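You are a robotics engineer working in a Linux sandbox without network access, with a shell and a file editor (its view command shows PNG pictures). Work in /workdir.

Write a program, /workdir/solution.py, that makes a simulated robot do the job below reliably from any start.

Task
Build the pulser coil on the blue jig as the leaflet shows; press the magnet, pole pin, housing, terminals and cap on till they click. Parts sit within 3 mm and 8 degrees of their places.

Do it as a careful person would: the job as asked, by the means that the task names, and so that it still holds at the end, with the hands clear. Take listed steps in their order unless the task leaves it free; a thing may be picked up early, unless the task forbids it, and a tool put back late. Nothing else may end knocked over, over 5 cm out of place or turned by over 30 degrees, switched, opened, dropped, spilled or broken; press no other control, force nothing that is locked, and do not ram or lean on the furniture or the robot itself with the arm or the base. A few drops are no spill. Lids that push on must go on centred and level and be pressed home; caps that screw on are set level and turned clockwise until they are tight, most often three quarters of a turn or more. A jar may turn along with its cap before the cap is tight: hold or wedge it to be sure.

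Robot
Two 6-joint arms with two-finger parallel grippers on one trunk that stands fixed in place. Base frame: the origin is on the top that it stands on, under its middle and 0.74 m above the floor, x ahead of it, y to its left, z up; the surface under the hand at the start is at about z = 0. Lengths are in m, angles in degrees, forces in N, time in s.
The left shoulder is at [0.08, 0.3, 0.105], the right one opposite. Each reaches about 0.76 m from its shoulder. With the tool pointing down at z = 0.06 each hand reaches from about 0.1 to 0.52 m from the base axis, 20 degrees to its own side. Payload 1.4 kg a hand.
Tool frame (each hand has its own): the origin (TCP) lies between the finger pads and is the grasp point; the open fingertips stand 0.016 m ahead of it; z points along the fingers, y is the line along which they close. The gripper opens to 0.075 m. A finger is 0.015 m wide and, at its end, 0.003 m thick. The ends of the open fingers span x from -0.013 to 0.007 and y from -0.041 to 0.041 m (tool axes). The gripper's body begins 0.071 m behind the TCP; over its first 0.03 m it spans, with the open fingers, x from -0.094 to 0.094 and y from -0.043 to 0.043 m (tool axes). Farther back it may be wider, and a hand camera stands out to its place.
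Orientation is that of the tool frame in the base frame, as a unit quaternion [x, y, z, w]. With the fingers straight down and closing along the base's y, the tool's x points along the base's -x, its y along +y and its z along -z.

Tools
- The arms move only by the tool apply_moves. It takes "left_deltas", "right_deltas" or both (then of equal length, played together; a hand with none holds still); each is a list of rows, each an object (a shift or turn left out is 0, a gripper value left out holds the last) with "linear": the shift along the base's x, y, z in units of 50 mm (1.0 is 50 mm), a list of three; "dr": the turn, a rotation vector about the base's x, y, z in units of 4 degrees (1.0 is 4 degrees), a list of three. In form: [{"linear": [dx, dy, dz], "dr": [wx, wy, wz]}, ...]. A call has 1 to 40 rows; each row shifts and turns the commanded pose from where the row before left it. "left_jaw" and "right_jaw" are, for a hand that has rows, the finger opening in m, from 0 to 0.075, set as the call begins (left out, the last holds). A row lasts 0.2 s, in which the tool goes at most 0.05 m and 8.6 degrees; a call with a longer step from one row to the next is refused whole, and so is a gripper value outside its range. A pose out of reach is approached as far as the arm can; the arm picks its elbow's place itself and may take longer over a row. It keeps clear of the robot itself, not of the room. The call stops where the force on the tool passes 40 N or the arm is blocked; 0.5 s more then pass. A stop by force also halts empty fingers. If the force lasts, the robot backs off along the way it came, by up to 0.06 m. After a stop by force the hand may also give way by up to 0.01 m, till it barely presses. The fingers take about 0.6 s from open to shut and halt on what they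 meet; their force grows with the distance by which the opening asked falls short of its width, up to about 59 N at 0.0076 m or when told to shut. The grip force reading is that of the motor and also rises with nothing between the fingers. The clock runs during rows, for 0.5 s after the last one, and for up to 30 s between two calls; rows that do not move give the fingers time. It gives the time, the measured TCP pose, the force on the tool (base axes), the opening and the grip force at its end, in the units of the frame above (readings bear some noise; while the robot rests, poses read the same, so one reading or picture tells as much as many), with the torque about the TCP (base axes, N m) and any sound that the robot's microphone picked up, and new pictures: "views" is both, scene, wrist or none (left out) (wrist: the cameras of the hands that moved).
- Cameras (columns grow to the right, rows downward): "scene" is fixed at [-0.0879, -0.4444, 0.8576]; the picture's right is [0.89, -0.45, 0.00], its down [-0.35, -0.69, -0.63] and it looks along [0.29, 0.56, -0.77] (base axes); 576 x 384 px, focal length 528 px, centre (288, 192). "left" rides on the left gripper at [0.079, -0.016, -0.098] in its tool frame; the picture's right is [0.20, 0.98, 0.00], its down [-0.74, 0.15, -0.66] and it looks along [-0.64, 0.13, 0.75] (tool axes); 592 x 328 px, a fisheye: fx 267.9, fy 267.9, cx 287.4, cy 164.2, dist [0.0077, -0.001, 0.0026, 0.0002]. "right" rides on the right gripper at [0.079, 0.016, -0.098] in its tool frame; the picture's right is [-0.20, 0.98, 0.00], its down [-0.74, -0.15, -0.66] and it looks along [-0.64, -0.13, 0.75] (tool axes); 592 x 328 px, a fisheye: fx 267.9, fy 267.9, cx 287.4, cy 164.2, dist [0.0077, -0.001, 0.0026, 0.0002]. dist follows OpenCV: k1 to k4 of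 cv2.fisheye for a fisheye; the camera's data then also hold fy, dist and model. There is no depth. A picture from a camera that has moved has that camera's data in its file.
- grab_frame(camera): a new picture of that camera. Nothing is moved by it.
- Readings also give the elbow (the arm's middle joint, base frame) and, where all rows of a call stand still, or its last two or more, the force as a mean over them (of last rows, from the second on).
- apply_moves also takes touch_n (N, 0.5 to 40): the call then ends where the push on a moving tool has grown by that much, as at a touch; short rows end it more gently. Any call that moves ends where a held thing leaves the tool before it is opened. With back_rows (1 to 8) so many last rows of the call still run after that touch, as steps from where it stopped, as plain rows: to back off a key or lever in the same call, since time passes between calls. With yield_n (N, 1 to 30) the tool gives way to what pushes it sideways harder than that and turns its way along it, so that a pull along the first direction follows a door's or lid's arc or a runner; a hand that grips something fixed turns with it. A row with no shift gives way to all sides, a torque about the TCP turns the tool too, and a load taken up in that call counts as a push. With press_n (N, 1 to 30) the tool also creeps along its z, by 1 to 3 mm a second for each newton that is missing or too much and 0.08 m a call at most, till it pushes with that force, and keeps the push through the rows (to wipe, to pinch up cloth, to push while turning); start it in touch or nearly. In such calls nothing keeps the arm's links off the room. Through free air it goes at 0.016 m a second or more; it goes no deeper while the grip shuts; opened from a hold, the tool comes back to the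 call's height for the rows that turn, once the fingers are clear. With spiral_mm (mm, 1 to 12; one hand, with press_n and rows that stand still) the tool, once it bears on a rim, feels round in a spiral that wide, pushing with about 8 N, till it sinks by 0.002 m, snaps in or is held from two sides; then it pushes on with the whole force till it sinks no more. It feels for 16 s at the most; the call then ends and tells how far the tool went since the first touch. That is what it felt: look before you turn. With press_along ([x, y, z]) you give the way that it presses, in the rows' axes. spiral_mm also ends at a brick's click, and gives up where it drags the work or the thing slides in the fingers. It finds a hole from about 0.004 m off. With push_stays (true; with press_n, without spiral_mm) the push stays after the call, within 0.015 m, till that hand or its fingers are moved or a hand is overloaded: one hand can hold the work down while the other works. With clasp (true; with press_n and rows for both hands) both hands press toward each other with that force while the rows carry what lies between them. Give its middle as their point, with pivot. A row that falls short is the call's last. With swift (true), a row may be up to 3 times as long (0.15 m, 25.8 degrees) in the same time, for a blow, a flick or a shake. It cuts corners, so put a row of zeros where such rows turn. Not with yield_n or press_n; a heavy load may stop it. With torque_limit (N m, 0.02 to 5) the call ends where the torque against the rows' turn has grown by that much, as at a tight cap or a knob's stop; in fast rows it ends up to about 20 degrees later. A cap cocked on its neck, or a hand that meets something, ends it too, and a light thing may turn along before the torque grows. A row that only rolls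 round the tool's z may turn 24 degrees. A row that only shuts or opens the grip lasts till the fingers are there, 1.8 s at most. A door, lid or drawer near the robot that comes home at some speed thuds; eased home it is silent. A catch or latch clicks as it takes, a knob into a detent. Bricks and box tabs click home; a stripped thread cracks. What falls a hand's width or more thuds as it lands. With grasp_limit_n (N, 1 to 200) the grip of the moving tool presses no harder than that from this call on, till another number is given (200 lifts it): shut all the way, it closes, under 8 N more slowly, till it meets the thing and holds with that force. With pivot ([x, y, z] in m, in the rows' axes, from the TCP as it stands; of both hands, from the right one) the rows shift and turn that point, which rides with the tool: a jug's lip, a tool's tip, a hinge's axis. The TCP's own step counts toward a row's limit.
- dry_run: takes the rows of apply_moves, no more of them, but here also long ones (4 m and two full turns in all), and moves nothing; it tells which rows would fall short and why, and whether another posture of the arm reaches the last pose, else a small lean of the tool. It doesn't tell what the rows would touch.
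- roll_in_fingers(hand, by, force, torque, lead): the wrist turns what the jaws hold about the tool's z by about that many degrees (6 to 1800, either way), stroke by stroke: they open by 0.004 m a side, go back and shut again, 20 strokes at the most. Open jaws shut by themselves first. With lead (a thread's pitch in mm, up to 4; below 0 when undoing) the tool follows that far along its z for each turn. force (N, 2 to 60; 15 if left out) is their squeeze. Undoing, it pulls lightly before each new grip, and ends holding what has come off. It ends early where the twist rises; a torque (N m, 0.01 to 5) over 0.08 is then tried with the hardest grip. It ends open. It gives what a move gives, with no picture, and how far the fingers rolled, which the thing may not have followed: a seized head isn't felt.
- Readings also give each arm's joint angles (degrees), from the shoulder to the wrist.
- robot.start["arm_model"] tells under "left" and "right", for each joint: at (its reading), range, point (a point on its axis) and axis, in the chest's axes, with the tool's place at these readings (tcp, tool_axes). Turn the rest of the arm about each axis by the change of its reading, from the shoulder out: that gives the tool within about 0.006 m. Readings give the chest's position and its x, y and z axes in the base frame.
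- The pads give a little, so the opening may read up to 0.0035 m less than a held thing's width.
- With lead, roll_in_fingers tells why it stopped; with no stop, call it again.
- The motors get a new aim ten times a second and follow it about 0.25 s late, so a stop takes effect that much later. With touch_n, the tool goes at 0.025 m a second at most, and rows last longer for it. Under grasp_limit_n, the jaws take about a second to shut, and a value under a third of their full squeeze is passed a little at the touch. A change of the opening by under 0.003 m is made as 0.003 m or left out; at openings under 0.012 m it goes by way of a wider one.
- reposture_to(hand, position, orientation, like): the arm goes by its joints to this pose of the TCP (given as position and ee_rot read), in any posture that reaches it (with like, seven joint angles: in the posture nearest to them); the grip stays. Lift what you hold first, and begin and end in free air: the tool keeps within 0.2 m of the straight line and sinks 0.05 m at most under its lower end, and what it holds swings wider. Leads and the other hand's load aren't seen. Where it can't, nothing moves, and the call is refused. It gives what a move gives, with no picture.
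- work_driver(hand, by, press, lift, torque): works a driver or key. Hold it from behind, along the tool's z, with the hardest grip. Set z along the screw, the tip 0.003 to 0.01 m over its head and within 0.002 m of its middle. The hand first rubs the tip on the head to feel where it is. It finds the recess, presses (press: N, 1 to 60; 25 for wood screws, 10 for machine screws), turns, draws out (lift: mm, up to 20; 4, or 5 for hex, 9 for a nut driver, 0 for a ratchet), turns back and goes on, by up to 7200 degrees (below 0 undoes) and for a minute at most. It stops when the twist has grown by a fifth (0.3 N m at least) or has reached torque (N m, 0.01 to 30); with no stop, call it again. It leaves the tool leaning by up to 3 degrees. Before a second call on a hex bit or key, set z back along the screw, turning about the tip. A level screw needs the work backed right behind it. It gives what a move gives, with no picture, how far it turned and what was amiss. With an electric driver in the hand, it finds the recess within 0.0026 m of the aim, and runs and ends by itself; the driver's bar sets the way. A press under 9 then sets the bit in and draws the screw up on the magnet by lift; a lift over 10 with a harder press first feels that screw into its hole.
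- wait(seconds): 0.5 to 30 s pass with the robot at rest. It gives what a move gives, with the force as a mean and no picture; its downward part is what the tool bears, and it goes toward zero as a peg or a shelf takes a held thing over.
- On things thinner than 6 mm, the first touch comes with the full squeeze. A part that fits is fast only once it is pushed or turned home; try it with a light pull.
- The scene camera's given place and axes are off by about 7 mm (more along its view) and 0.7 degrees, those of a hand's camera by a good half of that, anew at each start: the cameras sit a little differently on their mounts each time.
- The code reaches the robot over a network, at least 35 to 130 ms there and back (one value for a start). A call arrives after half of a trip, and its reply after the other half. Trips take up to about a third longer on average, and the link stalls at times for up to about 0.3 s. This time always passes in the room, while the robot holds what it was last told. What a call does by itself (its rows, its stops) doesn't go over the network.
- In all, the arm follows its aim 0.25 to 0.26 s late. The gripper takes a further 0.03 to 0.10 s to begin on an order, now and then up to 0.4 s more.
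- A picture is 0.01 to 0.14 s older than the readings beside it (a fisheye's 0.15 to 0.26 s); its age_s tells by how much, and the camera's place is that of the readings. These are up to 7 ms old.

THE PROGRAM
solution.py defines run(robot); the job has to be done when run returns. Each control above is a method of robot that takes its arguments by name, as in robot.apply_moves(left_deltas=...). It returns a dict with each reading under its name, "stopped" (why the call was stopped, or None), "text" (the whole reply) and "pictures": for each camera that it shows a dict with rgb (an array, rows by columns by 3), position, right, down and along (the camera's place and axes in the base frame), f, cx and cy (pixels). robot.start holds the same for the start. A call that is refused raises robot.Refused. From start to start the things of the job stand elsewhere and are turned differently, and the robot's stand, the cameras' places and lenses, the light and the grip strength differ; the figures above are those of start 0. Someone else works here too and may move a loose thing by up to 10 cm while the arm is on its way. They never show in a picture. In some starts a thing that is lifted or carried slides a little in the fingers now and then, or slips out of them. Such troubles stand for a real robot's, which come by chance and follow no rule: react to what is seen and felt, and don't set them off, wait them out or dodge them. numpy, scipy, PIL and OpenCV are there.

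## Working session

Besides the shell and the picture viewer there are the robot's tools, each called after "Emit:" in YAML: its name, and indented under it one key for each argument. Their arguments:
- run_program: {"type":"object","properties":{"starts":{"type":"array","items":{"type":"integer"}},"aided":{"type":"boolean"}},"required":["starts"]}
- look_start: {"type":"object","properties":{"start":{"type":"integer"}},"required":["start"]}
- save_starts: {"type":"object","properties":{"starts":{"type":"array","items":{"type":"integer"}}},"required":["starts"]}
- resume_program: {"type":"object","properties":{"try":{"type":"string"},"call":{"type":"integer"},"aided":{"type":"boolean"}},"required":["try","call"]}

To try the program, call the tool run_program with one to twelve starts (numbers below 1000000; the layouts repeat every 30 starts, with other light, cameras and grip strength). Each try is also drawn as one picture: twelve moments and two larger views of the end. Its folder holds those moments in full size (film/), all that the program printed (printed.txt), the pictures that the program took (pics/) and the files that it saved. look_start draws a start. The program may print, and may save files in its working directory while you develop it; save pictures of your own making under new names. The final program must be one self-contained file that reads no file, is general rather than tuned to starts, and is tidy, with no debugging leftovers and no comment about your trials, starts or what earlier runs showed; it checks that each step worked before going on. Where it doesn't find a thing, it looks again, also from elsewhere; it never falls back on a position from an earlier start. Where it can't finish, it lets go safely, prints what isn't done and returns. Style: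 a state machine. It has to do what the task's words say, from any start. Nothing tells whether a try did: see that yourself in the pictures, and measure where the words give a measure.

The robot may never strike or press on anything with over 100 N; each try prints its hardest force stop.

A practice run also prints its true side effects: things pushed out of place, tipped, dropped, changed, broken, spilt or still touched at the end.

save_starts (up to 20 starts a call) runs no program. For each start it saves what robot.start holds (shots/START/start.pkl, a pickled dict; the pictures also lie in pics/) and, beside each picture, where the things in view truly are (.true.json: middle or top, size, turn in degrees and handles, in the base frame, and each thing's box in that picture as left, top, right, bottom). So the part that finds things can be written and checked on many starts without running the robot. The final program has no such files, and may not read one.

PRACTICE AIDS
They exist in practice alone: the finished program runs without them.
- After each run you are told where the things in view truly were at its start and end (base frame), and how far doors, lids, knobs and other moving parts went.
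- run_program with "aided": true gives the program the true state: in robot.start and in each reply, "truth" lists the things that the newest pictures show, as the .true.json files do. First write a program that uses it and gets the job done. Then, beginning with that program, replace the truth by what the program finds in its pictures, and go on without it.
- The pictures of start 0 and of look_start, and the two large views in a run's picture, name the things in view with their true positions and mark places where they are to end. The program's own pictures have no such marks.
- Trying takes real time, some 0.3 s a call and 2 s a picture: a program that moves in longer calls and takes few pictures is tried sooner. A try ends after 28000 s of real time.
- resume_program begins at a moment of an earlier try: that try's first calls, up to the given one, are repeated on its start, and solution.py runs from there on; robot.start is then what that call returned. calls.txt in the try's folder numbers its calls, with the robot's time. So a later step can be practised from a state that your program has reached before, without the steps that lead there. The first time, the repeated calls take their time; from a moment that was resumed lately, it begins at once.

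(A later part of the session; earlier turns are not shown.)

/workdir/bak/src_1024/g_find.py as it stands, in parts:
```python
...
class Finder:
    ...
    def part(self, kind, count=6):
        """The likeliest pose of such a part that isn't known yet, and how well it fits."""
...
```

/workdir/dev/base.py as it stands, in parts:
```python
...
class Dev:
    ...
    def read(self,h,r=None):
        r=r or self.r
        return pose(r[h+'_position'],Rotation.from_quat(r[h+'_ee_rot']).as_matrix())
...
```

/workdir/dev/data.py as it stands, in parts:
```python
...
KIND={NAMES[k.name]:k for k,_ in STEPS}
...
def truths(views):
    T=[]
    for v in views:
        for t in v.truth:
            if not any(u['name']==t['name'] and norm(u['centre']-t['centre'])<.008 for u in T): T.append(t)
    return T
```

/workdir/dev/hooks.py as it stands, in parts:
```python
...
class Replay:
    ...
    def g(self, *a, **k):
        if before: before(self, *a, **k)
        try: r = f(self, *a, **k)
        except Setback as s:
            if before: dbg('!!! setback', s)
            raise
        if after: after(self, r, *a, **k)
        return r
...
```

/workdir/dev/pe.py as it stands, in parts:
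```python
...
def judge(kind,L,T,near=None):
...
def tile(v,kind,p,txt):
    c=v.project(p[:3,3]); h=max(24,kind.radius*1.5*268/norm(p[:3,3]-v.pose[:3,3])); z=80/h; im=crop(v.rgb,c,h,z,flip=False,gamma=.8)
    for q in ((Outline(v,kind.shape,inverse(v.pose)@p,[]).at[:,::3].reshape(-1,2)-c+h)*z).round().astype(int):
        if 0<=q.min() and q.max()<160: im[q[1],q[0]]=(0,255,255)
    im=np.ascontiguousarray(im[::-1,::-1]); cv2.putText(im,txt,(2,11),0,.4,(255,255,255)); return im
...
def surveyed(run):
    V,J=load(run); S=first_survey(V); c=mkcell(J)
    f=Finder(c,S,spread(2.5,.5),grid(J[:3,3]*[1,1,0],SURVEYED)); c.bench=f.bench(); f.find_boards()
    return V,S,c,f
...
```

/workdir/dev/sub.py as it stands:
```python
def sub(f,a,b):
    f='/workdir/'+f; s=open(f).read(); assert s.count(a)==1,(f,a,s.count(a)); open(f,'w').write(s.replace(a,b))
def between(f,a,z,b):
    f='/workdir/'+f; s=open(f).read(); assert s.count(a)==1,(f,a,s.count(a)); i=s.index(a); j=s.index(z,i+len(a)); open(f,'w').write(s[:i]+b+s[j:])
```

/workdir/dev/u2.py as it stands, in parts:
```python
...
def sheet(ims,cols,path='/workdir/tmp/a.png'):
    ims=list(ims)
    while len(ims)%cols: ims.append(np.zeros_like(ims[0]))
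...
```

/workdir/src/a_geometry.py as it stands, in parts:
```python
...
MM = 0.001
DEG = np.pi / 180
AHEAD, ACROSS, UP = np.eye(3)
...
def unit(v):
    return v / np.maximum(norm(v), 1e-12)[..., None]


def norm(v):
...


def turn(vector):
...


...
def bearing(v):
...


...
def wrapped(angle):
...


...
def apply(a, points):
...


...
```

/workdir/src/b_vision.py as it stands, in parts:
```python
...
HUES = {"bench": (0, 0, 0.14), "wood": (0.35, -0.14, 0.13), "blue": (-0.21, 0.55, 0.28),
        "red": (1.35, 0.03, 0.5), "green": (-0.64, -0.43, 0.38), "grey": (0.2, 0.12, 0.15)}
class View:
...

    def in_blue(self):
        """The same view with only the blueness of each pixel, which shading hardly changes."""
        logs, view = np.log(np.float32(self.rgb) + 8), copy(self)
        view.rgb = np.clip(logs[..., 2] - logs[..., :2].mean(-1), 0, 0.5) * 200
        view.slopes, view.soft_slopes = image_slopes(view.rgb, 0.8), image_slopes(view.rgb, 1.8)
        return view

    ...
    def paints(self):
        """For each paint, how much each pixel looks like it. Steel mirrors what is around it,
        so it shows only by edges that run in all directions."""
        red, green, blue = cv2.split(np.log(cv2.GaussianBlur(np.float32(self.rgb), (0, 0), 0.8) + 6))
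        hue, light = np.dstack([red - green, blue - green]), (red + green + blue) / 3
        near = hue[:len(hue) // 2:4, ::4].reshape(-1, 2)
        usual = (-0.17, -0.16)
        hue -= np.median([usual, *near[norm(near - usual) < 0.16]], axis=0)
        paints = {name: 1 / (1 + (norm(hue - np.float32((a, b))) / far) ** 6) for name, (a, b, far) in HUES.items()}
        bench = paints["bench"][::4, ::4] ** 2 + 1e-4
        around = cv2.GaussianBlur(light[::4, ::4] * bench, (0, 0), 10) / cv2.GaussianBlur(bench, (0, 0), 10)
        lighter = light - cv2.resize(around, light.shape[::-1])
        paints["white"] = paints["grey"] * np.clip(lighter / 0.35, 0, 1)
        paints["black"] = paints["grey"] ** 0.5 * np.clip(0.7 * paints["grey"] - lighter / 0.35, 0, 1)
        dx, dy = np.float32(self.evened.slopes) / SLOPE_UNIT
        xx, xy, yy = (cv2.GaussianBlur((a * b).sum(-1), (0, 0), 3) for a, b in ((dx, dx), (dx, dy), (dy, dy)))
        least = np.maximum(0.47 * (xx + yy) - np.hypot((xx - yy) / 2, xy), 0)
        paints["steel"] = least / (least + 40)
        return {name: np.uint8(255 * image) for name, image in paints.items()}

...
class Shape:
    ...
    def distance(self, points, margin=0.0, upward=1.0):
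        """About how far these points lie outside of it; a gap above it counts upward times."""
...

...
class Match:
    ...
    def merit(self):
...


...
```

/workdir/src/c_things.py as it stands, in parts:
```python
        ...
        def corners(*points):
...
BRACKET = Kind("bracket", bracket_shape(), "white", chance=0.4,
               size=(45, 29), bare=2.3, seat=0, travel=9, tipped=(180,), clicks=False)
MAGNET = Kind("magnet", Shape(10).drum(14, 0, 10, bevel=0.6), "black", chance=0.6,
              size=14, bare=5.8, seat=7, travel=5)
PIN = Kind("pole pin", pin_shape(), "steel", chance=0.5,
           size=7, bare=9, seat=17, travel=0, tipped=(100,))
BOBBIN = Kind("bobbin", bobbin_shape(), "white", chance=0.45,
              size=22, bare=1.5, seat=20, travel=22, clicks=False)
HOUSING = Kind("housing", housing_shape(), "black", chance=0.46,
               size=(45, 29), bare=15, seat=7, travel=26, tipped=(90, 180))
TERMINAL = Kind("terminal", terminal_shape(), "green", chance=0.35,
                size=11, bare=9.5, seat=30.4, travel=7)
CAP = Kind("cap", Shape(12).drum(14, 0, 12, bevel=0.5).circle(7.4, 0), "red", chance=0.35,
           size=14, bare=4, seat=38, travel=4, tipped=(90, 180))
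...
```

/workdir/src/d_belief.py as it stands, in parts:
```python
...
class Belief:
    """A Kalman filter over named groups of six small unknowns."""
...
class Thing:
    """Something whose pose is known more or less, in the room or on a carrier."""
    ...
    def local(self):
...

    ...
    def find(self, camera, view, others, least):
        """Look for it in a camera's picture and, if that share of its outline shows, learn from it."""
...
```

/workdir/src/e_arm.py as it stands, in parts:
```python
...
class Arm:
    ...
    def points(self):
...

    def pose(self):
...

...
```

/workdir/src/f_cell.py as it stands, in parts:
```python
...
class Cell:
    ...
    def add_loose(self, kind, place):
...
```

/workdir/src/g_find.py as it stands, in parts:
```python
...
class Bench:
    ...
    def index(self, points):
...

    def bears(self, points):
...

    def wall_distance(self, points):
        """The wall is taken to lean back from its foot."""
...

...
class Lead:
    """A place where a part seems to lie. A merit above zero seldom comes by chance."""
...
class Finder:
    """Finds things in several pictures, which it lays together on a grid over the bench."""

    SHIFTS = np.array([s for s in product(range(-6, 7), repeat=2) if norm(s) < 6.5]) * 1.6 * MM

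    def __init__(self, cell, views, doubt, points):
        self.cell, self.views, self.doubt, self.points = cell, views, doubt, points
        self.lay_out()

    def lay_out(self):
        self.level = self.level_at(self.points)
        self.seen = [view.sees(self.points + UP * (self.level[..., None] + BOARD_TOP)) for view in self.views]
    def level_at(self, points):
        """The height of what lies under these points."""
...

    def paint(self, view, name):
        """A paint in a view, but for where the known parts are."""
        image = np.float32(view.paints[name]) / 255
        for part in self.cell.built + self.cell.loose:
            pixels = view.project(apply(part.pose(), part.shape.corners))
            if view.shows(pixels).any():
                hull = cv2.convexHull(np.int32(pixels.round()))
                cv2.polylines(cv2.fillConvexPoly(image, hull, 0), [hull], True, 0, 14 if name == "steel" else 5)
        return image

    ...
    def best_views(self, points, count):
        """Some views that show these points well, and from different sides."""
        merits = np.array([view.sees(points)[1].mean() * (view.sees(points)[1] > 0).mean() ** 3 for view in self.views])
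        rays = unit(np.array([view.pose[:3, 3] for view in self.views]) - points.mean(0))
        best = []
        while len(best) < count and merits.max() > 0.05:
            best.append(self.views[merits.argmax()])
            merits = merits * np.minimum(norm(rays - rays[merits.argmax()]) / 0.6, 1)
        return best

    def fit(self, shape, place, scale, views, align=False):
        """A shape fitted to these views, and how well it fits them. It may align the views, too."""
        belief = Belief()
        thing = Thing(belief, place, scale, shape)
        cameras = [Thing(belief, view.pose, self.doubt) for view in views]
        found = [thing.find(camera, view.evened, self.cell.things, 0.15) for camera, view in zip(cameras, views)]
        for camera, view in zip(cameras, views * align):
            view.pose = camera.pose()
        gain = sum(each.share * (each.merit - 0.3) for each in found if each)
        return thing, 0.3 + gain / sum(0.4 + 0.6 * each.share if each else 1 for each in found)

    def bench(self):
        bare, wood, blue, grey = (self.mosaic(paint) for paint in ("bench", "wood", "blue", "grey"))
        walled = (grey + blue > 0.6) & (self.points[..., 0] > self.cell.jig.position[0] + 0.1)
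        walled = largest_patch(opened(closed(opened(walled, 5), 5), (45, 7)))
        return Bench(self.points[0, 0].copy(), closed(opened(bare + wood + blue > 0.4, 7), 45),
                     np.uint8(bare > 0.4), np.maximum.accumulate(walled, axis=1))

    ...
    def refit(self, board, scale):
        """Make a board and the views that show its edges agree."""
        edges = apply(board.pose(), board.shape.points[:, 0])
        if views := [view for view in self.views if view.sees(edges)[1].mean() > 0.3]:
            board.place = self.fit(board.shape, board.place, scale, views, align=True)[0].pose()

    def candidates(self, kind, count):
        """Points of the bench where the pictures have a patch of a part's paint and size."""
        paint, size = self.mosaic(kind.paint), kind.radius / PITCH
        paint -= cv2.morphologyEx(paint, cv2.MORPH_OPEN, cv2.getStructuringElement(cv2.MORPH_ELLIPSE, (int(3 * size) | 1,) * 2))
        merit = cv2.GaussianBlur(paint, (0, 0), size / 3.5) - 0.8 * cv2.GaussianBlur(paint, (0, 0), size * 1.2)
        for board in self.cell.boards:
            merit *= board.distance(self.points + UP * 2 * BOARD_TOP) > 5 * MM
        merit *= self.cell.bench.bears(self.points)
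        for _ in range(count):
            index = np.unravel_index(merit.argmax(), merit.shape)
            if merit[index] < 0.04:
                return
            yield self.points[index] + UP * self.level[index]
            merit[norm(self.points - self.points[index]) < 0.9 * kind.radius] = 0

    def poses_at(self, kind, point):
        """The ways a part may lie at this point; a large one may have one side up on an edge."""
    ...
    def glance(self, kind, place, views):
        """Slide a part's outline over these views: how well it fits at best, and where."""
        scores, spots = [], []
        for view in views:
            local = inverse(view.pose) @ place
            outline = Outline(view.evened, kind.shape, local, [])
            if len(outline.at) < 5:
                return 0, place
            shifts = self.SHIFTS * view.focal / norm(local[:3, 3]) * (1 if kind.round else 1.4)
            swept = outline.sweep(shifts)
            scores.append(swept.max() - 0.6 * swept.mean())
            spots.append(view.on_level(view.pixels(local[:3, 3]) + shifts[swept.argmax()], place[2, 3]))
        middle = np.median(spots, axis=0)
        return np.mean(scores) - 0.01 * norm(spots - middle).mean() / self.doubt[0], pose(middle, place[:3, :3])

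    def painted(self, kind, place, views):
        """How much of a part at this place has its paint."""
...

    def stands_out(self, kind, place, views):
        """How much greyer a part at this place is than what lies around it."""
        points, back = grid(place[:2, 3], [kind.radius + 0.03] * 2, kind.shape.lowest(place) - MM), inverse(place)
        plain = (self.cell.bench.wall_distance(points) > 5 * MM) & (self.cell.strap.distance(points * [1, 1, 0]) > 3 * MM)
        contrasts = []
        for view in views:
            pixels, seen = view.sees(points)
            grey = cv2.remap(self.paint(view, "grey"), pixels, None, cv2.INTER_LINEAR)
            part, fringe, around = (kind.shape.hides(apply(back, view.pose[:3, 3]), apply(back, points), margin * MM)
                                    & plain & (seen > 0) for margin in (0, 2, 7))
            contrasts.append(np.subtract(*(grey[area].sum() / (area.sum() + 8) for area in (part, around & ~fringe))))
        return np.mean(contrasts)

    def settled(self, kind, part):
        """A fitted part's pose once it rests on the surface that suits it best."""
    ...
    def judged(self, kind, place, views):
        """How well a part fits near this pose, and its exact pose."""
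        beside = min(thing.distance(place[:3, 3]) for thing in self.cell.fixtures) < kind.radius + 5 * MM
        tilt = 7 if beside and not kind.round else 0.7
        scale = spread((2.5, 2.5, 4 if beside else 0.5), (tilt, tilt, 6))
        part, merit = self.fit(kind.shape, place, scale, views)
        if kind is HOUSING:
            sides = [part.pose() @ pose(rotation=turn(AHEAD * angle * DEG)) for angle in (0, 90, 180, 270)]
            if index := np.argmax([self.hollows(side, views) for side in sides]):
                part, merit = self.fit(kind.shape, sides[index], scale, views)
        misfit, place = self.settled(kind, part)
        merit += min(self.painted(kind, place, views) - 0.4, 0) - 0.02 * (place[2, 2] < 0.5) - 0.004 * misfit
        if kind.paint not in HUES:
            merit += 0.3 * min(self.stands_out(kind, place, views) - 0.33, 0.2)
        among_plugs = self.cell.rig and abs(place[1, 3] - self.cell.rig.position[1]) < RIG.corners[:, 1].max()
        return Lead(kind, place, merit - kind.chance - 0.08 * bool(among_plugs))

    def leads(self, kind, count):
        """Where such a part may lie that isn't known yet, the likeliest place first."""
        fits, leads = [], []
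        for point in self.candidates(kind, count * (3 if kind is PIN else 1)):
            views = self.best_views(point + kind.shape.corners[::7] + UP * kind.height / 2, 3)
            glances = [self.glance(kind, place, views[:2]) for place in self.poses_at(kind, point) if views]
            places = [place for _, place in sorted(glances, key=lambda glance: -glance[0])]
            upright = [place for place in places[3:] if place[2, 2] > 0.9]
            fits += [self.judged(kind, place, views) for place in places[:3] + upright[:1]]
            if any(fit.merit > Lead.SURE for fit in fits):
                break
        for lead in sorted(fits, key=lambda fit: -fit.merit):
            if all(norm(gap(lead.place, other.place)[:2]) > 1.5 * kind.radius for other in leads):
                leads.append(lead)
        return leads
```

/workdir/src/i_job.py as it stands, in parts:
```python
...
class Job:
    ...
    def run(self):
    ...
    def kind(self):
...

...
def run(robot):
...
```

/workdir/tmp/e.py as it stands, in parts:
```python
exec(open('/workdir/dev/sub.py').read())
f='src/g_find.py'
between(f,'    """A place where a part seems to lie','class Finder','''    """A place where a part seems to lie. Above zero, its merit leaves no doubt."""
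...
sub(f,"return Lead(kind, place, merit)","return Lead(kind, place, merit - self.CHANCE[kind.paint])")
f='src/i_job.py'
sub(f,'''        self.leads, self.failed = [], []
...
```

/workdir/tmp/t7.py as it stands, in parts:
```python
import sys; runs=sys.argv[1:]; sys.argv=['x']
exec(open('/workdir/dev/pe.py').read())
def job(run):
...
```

```bash
cd /workdir && cat > tmp/ed.py <<'EOF'
exec(open('/workdir/dev/sub.py').read())
B,C,E,F,G,H,I='src/b_vision.py','src/c_things.py','src/e_arm.py','src/f_cell.py','src/g_find.py','src/h_plan.py','src/i_job.py'
sub(B,'paints["steel"] = least / (least + 40)','paints["steel"] = paints["grey"] * least / (least + 40)')
sub(B,'''Steel mirrors what is around it,
        so it shows only by edges that run in all directions."""''','''Steel is told from a glare
        by edges that run in all directions."""''')
sub(G,'''        merit *= self.cell.bench.bears(self.points)
''','''        merit *= self.cell.bench.bears(self.points) * (0.3 + 0.7 * self.is_plain(self.points))
''')
sub(G,'''            yield self.points[index] + UP * self.level[index]
            merit[norm(self.points - self.points[index]) < 0.9 * kind.radius] = 0
''','''            patch = norm(self.points - self.points[index]) < 1.1 * kind.radius
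            weights = np.maximum(paint[patch] - np.median(paint[patch]), 1e-6)
            middle = np.average(self.points[patch], 0, weights) if kind is PIN else self.points[index]
            yield middle + UP * self.level_at(middle)
            merit[norm(self.points - self.points[index]) < 0.9 * kind.radius] = 0
''')
sub(G,'''        plain = (self.cell.bench.wall_distance(points) > 5 * MM) & (self.cell.strap.distance(points * [1, 1, 0]) > 3 * MM)
        contrasts = []
''','''        plain, contrasts = self.is_plain(points), []
''')
sub(G,'''    def paint(self''','''    def is_plain(self, points):
        """Whether these points are off the leaflet and the strap, which are as grey as some parts."""
        return (self.cell.bench.wall_distance(points) > 5 * MM) & (self.cell.strap.distance(points * [1, 1, 0]) > 3 * MM)

    def paint(self''')
EOF
python3 tmp/ed.py; cat > tmp/t8.py <<'EOF'
import sys; sys.argv=['x']
exec(open('/workdir/dev/pe.py').read())
def job(run):
    V,S,c,f=surveyed(run); T=truths(S)
    for t in T:
        if t['name'] in KIND and t['name']!='pole pin': c.add_loose(KIND[t['name']],pose(t['centre'],turn(UP*t['yaw']*DEG)@turn(AHEAD*t['tilt']*DEG)))
    t=[t for t in T if t['name']=='pole pin'][0]; out=f"{run[-2:]} z{t['centre'][2]*1e3:.0f} "
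    for i,p in enumerate(f.candidates(PIN,20)):
        if norm((p-t['centre'])[:2])<.016:
            views=f.best_views(p+PIN.shape.corners[::7]+UP*PIN.height/2,3)
            gl=[(s,f.stands_out(PIN,pl,views[:2]),pl) for s,pl in (f.glance(PIN,pl,views[:2]) for pl in f.poses_at(PIN,p))]
            right=lambda pl: pl[2,2]>.9 if t['tilt']<45 else pl[2,2]<.5 and abs(wrapped(bearing(pl[:3,2])-(t['yaw']+90)*DEG))<15*DEG or abs(wrapped(bearing(pl[:3,2])-(t['yaw']-90)*DEG))<15*DEG and pl[2,2]<.5
            rk=[[right(g[2]) for g in sorted(gl,key=lambda g:-g[0]-w*g[1])] for w in (0,.15,.3)]
            return out+f'{i} {((p-t["centre"])*1e3)[:2]} rank {[r.index(True) if any(r) else -1 for r in rk]}'
    return out
with Pool(2) as P:
    print(' | '.join(P.imap(job,[x.split('/')[-1] for x in sorted(glob.glob('/workdir/runs/01[4578]_*'))])))
EOF
python3 tmp/t8.py
```

```text
31 z13 0 [-1. -6.] rank [0, 0, 0] | 34 z13 4 [-8.  6.] rank [0, 0, 0] | 35 z13 0 [-11.  -1.] rank [0, 0, 0] | 37 z13 4 [-2. -6.] rank [0, 0, 0] | 43 z13 0 [-4.  1.] rank [0, 0, 0] | 44 z22 1 [-1.  3.] rank [0, 0, 0] | 45 z13 1 [3. 7.] rank [0, 0, 0] | 47 z5 0 [ 4. -6.] rank [5, 6, 6] | 49 z13 0 [-5.  2.] rank [0, 0, 0] | 50 z13 1 [ -1. -10.] rank [0, 0, 0] | 55 z5 0 [13.  1.] rank [1, 0, 0] | 59 z5 0 [-5.  1.] rank [2, 2, 0] | 14 z22 1 [-3.  5.] rank [0, 0, 0] | 17 z5 0 [ 6. -6.] rank [6, 5, 5] | t2 z22 0 [-7.  6.] rank [0, 0, 0] | t5 z13 0 [-11.  -0.] rank [0, 0, 0] | t6 z13 0 [-12.   5.] rank [0, 0, 0] | t7 z13 0 [-3. -5.] rank [0, 0, 0] | 65 z13 0 [-12.   2.] rank [0, 0, 0] | 61 z13 2 [ 0. 13.] rank [0, 0, 0] | 64 z13 4 [-8.  6.] rank [0, 0, 0] | 66 z13 0 [-10.   6.] rank [0, 0, 0] | 71 z13 0 [-6.  4.] rank [0, 0, 0] | 74 z22 0 [-2.  5.] rank [0, 0, 0] | 75 z13 0 [4. 8.] rank [0, 0, 0] | 79 z13 1 [-6.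  7.] rank [0, 0, 0] | 80 z13 0 [-1. -8.] rank [0, 0, 0] | 85 z5 0 [14.  1.] rank [0, 0, 0] | 89 z5 0 [-3.  2.] rank [3, 0, 0]
```

```bash
cd /workdir && cat > tmp/ed.py <<'EOF'
exec(open('/workdir/dev/sub.py').read())
B,C,E,F,G,H,I='src/b_vision.py','src/c_things.py','src/e_arm.py','src/f_cell.py','src/g_find.py','src/h_plan.py','src/i_job.py'
between(G,'            patch = norm(','            merit[norm(','            yield self.points[index] + UP * self.level[index]\n')
sub(G,'        merit *= self.cell.bench.bears(self.points) * (0.3 + 0.7 * self.is_plain(self.points))\n','        merit *= self.cell.bench.bears(self.points)\n')
sub(G,'        merit = cv2.GaussianBlur(paint, (0, 0), size / 3.5)','        paint *= np.float32(0.3 + 0.7 * self.is_plain(self.points))\n        merit = cv2.GaussianBlur(paint, (0, 0), size / 3.5)')
sub(G,'product(range(-6, 7), repeat=2) if norm(s) < 6.5','product(range(-8, 9), repeat=2) if norm(s) < 8.5')
sub(G,' / norm(local[:3, 3]) * (1 if kind.round else 1.4)',' / norm(local[:3, 3])')
sub(G,'''        middle = np.median(spots, axis=0)
        return np.mean(scores) - 0.01 * norm(spots - middle).mean() / self.doubt[0], pose(middle, place[:3, :3])
''','''        place = pose(np.median(spots, axis=0), place[:3, :3])
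        discord = 0.01 * norm(spots - place[:3, 3]).mean() / self.doubt[0]
        return np.mean(scores) - discord + (self.stands_out(kind, place, views) if kind is PIN else 0), place
''')
sub(G,'''        """How much greyer a part at this place is than what lies around it."""
''','''        """The merit of a grey part at this place for being greyer than what lies around it."""
''')
sub(G,'        return np.mean(contrasts)\n','        return 0.3 * min(np.mean(contrasts) - 0.33, 0.2)\n')
sub(G,'merit += 0.3 * min(self.stands_out(kind, place, views) - 0.33, 0.2)','merit += self.stands_out(kind, place, views)')
sub(G,'count * (3 if kind is PIN else 1)','count * (2 if kind is PIN else 1)')
EOF
python3 tmp/ed.py; time python3 dev/pe.py survey '01[4578]_*' | sed 's/s \[[^]]*\] |//; s/\[[^]]*\] t/t/g; s/ |//g'
```

```text
31 15 cap 37 ter 34 ter 26 bra 18 hou 28 t19/19 bob 13 mag 22 pol 8/4
34 17 cap 53 ter 26 ter 32 bra 19 t9/11 hou 41 bob 16 !![]mag -7/-7 t0/0 pol 17/3
35 24 cap 49 ter 22 ter 29 bra 14 hou 15 t90/90 h58 !!['1:10']bob 24/24 t90/0 mag 9/-8 pol 11/-4
37 23 cap 51 ter 30 ter 37 bra 21 hou 43 bob 12 mag 25 pol -1/-11
43 12 cap 52 ter 31 ter 36 bra 18 hou 37 bob 21 mag 17 pol 18
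44 20 cap 26 ter 22 t90/91 h-137 !!['0:8']ter 8 t0/91 h-86 bra 23 hou 27 t90/90 h67 bob 19 mag 22 pol -0/-11
45 18 cap 51 ter 30 ter 31 bra 25 hou 29 t13/13 bob 21 mag 21 pol 16/-12
47 19 cap 46 ter 37 ter 32 bra 29 hou 35 bob 12 mag 12 pol 10 t100/100 h87
49 17 cap 41 ter 30 ter 31 bra 22 hou 39 bob 18 mag 25 pol 0/-3
50 20 cap 52 ter 28 t90/91 h0 ter 29 bra 23 t10/9 hou 38 bob 17 mag 23 pol -1
55 20 cap 46 ter 25 ter 28 bra 14 hou 26 bob 19 mag 21 pol 6/5 t100/99 h-174
59 17 cap 56 ter 32 ter 34 bra 27 hou 44 bob 20 mag 23 pol 4/-6 t100/100 h2
14 20 !!['0:30']cap 30 t90/0 ter 18 t90/91 h43 !!['0:13']ter 13 t0/91 h-60 bra 23 hou 26 t90/90 h67 bob 16 mag 22 pol -8
17 12 cap 46 ter 39 ter 39 bra 24 hou 34 bob 17 mag 21 pol 14 t100/100 h86
t2 16 cap 53 ter 30 ter 32 bra 18 hou 34 bob 13 mag 20 pol 6/-12
t5 30 cap 48 ter 21 ter 26 bra 8 hou 12 t90/90 h58 bob 16 mag 9/-7 pol 5/4
t6 22 cap 44 ter 24 ter 23 bra 19 hou 28 bob 11 mag 16 pol 5
t7 18 cap 51 ter 31 ter 31 bra 21 hou 41 bob 13 mag 22 pol -3/-11
65 20 cap 51 ter 27 ter 18 bra 12 hou 15 t90/90 h58 bob 17 mag 13 pol 8
61 27 !!['0:17']cap 17 t90/0 ter 22 ter 23 bra 11 hou 25 t18/19 bob 10 mag 19 pol 5/-4
64 15 cap 51 ter 25 ter 30 bra 16 t10/11 hou 33 bob 15 mag 25 pol 9/4
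66 19 cap 48 ter 35 ter 29 bra 25 hou 35 bob 14 mag 19 pol 10
71 17 cap 51 ter 26 ter 22 bra 21 hou 34 bob 11 mag 18 pol 12
74 14 !!['0:30']cap 30 t90/0 ter 22 t90/91 h-138 !!['0:15']ter 15 t0/91 h0 bra 26 hou 25 t90/90 h67 bob 19 mag 22 pol 16
75 19 cap 44 ter 29 ter 23 bra 18 hou 31 t13/13 bob 20 mag 18 pol 10/-2
79 17 !![]cap 30/30 t90/1 ter 33 ter 33 bra 16/-8 hou 40 bob 16 mag 22 !!['1:-4']pol -2/-2 t100/0
80 17 cap 52 ter 20 t90/91 h-1 ter 24 bra 26 t9/9 hou 40 bob 20 mag 22 pol 1
85 19 cap 46 ter 27 ter 37 bra 19 hou 33 bob 18 mag 20 pol 2/-7 t100/99 h176
89 11 cap 51 ter 26 ter 28 bra 21 hou 35 bob 16 mag 19 pol 15 t100/100 h0
real	4m28.688s
user	8m47.566s
sys	0m2.909s
```

```bash
cd /workdir && cat > tmp/t9.py <<'EOF'
import sys; runs=sys.argv[1:]; sys.argv=['x']
exec(open('/workdir/dev/pe.py').read())
def job(run):
    V,S,c,f=surveyed(run); T=truths(S); ims=[]
    for kind in (CAP,TERMINAL,TERMINAL,BRACKET,HOUSING,BOBBIN,MAGNET,PIN):
        L=f.leads(kind,5)
        if kind is PIN or '!!' in judge(kind,L,T) and kind in(CAP,BOBBIN):
            for l in L[:2]:
                if l.merit>-.09: ims+=[tile(v,kind,l.place,f'{run[-2:]} {kind.name[:3]} {l.merit*100:.0f} v{v.n}') for v in (f.best_views(apply(l.place,kind.shape.corners[::7]),3)*3)[:3]]
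        if L and L[0].merit>Lead.LIKELY: c.add_loose(kind,L[0].place)
    return ims
with Pool(2) as P: sheet(sum(P.map(job,runs),[]),9)
EOF
python3 tmp/t9.py 014_start31 014_start35 014_start37 014_start55 015_start14 018_start79 018_start80 015_start5
```

```text
(no output)
```

View /workdir/tmp/a.png

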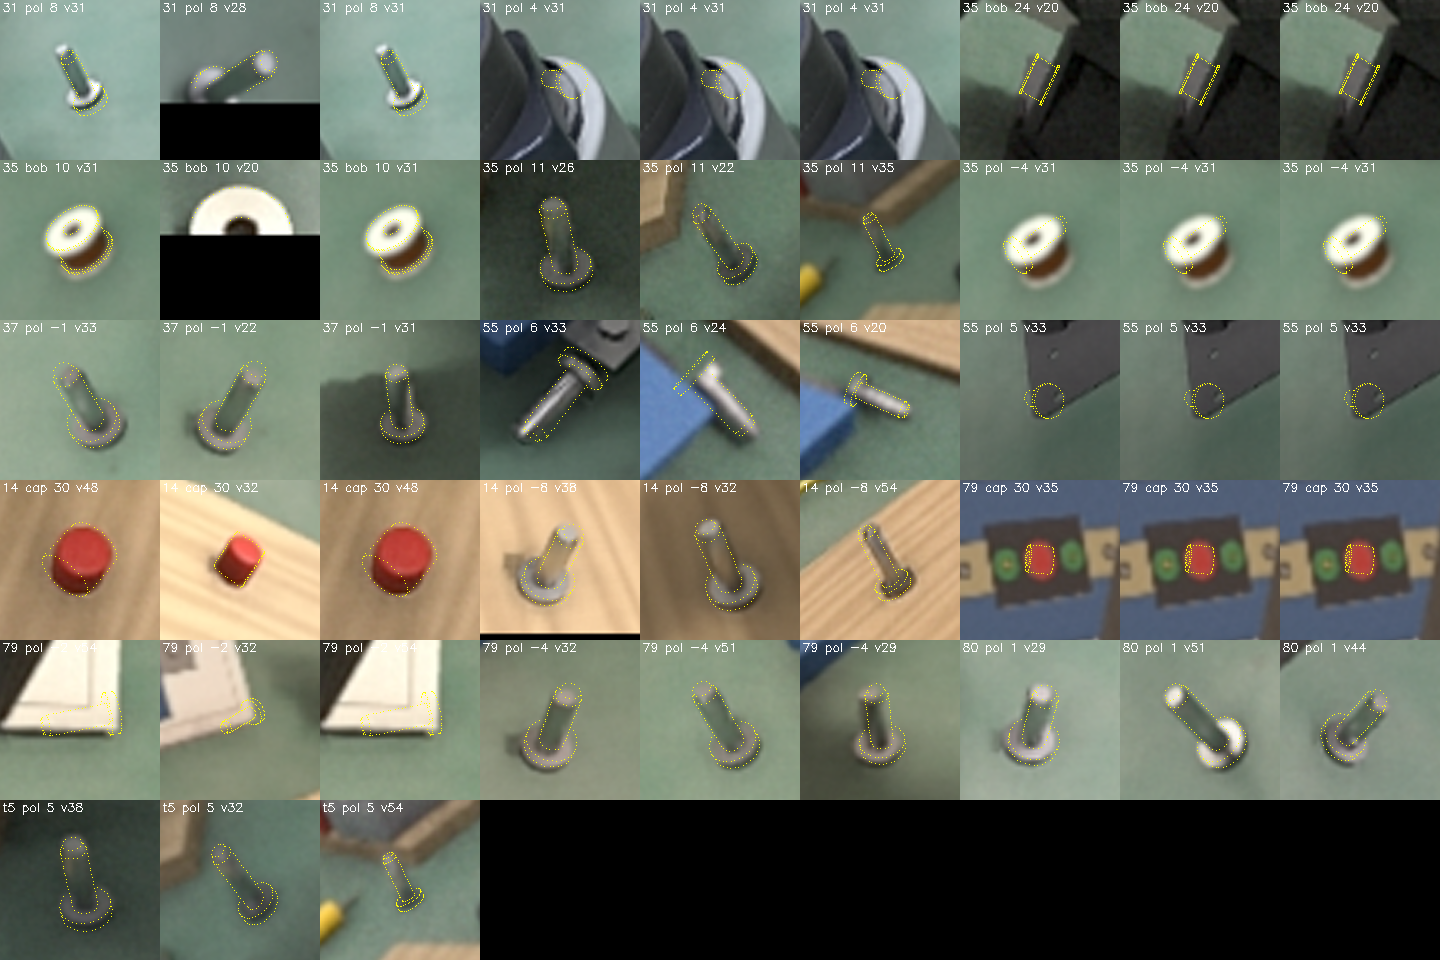

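```bash
cd /workdir && cat > tmp/ed.py <<'EOF'
exec(open('/workdir/dev/sub.py').read())
B,C,E,F,G,H,I='src/b_vision.py','src/c_things.py','src/e_arm.py','src/f_cell.py','src/g_find.py','src/h_plan.py','src/i_job.py'
between(G,'    def fit(self','    def bench(self','''    def fit(self, shape, place, scale, views):
        """A shape fitted to these views, how well it fits them, and the cameras' poses that suit it."""
        belief = Belief()
        thing = Thing(belief, place, scale, shape)
        cameras = [Thing(belief, view.pose, self.doubt) for view in views]
        found = [thing.find(camera, view.evened, self.cell.things, 0.15) for camera, view in zip(cameras, views)]
        gain = sum(each.share * (each.merit - 0.3) for each in found if each)
        merit = 0.3 + gain / sum(0.4 + 0.6 * each.share if each else 1 for each in found)
        return thing, merit - 0.07 * (len(views) == 1), [camera.pose() for camera in cameras]

''')
sub(G,'''            board.place = self.fit(board.shape, board.place, scale, views, align=True)[0].pose()
''','''            fitted, _, cameras = self.fit(board.shape, board.place, scale, views)
            board.place = fitted.pose()
            for view, camera in zip(views, cameras):
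                view.pose = camera
''')
sub(G,'''        part, merit = self.fit(kind.shape, place, scale, views)
        if kind is HOUSING:''','''        part, merit, cameras = self.fit(kind.shape, place, scale, views)
        if kind is HOUSING:''')
sub(G,'''                part, merit = self.fit(kind.shape, sides[index], scale, views)
        misfit, place = self.settled(kind, part)
        merit += min(self.painted(kind, place, views) - 0.4, 0) - 0.02 * (place[2, 2] < 0.5) - 0.004 * misfit
        if kind.paint not in HUES:
            merit += self.stands_out(kind, place, views)
''','''                part, merit, cameras = self.fit(kind.shape, sides[index], scale, views)
        views = [view.moved_to(camera) for view, camera in zip(views, cameras)]
        merit += min(self.painted(kind, part.pose(), views) - 0.4, 0)
        if kind.paint not in HUES:
            merit += self.stands_out(kind, part.pose(), views)
        misfit, place = self.settled(kind, part)
        merit -= 0.02 * (place[2, 2] < 0.5) + 0.004 * misfit
''')
sub(G,'''        rays = unit(np.array([view.pose[:3, 3] for view in self.views]) - points.mean(0))
        best = []
''','''        eyes = np.array([view.pose[:3, 3] for view in self.views])
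        merits *= self.cell.bench.wall_distance(np.linspace(eyes, points.mean(0), 20)).min(0) > 0
        rays, best = unit(eyes - points.mean(0)), []
''')
sub(B,'''    def in_blue(self):''','''    def moved_to(self, camera):
        view = copy(self)
        view.pose = camera
        return view

    def in_blue(self):''')
sub(G,'- 0.33, 0.2)','- 0.38, 0.2)')
EOF
python3 tmp/ed.py; time python3 dev/pe.py survey '01[4578]_*' | sed 's/s \[[^]]*\] |//; s/\[[^]]*\] t/t/g; s/ |//g'
```

```text
31 14 cap 37 ter 34 ter 26 bra 18 hou 28 t19/19 bob 12 mag 21 pol 3/-5
34 15 cap 53 ter 26 ter 32 bra 18 t9/11 hou 40 bob 15 !![]mag -10/-10 t0/0 !![]pol 18/18 t100/0
35 21 cap 49 ter 22 ter 29 bra 13 hou 15 t90/90 h58 bob 10/7 mag 7/-9 pol 9/-10
37 21 cap 51 ter 30 ter 37 bra 20 hou 43 bob 11 mag 24 !!['1:-12']pol -11/-11 t100/0
43 12 cap 52 ter 31 ter 36 bra 17 hou 37 bob 19 mag 16 pol 17
44 19 cap 26 ter 22 t90/91 h-137 ter 9 t90/91 h86 bra 23 hou 27 t90/90 h67 bob 19 mag 21 pol -4
45 16 cap 51 ter 30 ter 31 bra 25 hou 29 t13/13 bob 20 mag 20 pol 15/-10
47 19 cap 46 ter 37 ter 32 bra 29 hou 35 bob 16 mag 12 pol 7 t100/100 h87
49 17 cap 41 ter 30 ter 31 bra 21 hou 39 bob 18 mag 23 pol -10/-11
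50 18 cap 52 ter 28 t90/91 h0 ter 22 bra 22 t10/9 hou 38 bob 16 mag 22 pol -9
55 20 cap 46 ter 25 ter 28 bra 14 hou 25 bob 17 mag 19 pol 6/-6 t100/99 h-174
59 18 cap 56 ter 32 ter 34 bra 27 hou 44 bob 18 mag 22 pol 2/-9 t100/100 h-10
14 20 !!['0:30']cap 30 t90/0 ter 18 t90/91 h43 !!['0:13']ter 13 t0/91 h-60 bra 23 hou 26 t90/90 h67 bob 16 mag 22 pol 1
17 18 cap 46 ter 39 ter 39 bra 24 hou 34 bob 14 mag 19 pol 11 t100/100 h86
t2 17 cap 53 ter 30 ter 32 bra 18 hou 34 bob 12 mag 19 pol 5
t5 41 cap 48 ter 21 ter 26 bra 8 hou 11 t90/90 h58 bob 16 mag 7/-8 pol 4/-4
t6 20 cap 44 ter 24 ter 23 bra 19 hou 28 bob 11 mag 15 pol 4
t7 18 cap 51 ter 31 ter 31 bra 20 hou 41 bob 13 mag 20 pol -6
65 20 cap 51 ter 27 ter 18 bra 12 hou 15 t90/90 h58 bob 17 mag 12 pol 7
61 28 !!['0:17']cap 17 t90/0 ter 22 ter 23 bra 11 hou 25 t18/19 bob 9 mag 17 pol 0
64 12 cap 51 ter 25 ter 30 bra 16 t10/11 hou 31 bob 15 mag 24 pol 13/-4
66 20 cap 48 ter 35 ter 29 bra 24 hou 35 bob 13 mag 18 pol 9
71 21 cap 51 ter 26 ter 22 bra 21 hou 34 bob 10 mag 17 pol 12/-10
74 20 !!['0:30']cap 30 t90/0 ter 22 t90/91 h-138 !!['0:15']ter 15 t0/91 h0 bra 26 hou 25 t90/90 h67 bob 18 mag 21 pol 11
75 19 cap 44 ter 29 ter 23 bra 18 hou 31 t13/13 bob 19 mag 16 pol 9/-10
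79 18 cap 34 ter 33 ter 33 bra 15 hou 40 bob 15 mag 21 pol -1/-6
80 19 cap 52 ter 20 t90/91 h-1 ter 24 bra 24 t9/9 hou 40 bob 19 mag 21 pol 4
85 22 cap 46 ter 27 ter 37 bra 19 hou 33 bob 17 mag 19 pol 1/-11 t100/99 h176
89 13 cap 51 ter 26 ter 28 bra 21 hou 34 bob 14 mag 18 pol 13 t100/100 h0
real	4m40.984s
user	9m10.124s
sys	0m2.770s
```

```bash
cd /workdir && wc -l src/*.py && ls dev tmp | head -100
```

```text
  160 src/a_geometry.py
  326 src/b_vision.py
  135 src/c_things.py
  109 src/d_belief.py
  212 src/e_arm.py
  162 src/f_cell.py
  312 src/g_find.py
  153 src/h_plan.py
  444 src/i_job.py
 2013 total
dev:
aid.py
base.py
build.py
cam.py
d
data.py
e1.py
e2.py
e3.py
fake.py
fit.py
hooks.py
pe.py
q
r
replay.py
rl.py
s
show.py
slides
sub.py
tr
u2.py
ut.py
x.py

tmp:
a.png
an1.py
b.png
c.png
c1.py
cal.pkl
ckpt.pkl
collect.py
dbg.txt
e.py
ed.py
f1.py
f2.py
h.py
j.py
j1.py
j2.py
j3.py
j4.py
jv.py
jv2.py
k.py
kin0.py
leadpics.pkl
leads.pkl
log.pkl
lying.pkl
lying2.pkl
m.py
m0.png
m1.py
m12.png
m18.png
m24.png
m6.png
mont.py
o.png
p1.py
p2.py
p3.py
prep_014_start31.pkl
prep_014_start34.pkl
prep_014_start35.pkl
prep_014_start37.pkl
prep_014_start43.pkl
prep_014_start44.pkl
prep_014_start45.pkl
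prep_014_start47.pkl
prep_014_start49.pkl
prep_014_start50.pkl
prep_014_start55.pkl
prep_014_start59.pkl
prof
prof.py
s0.png
s1.py
s2.py
s3.py
s4.py
s5.py
shots.pkl
t.py
t1.py
t2.py
t3.py
t4.py
t5.py
t6.py
t7.py
t8.py
t9.py
tr.py
```

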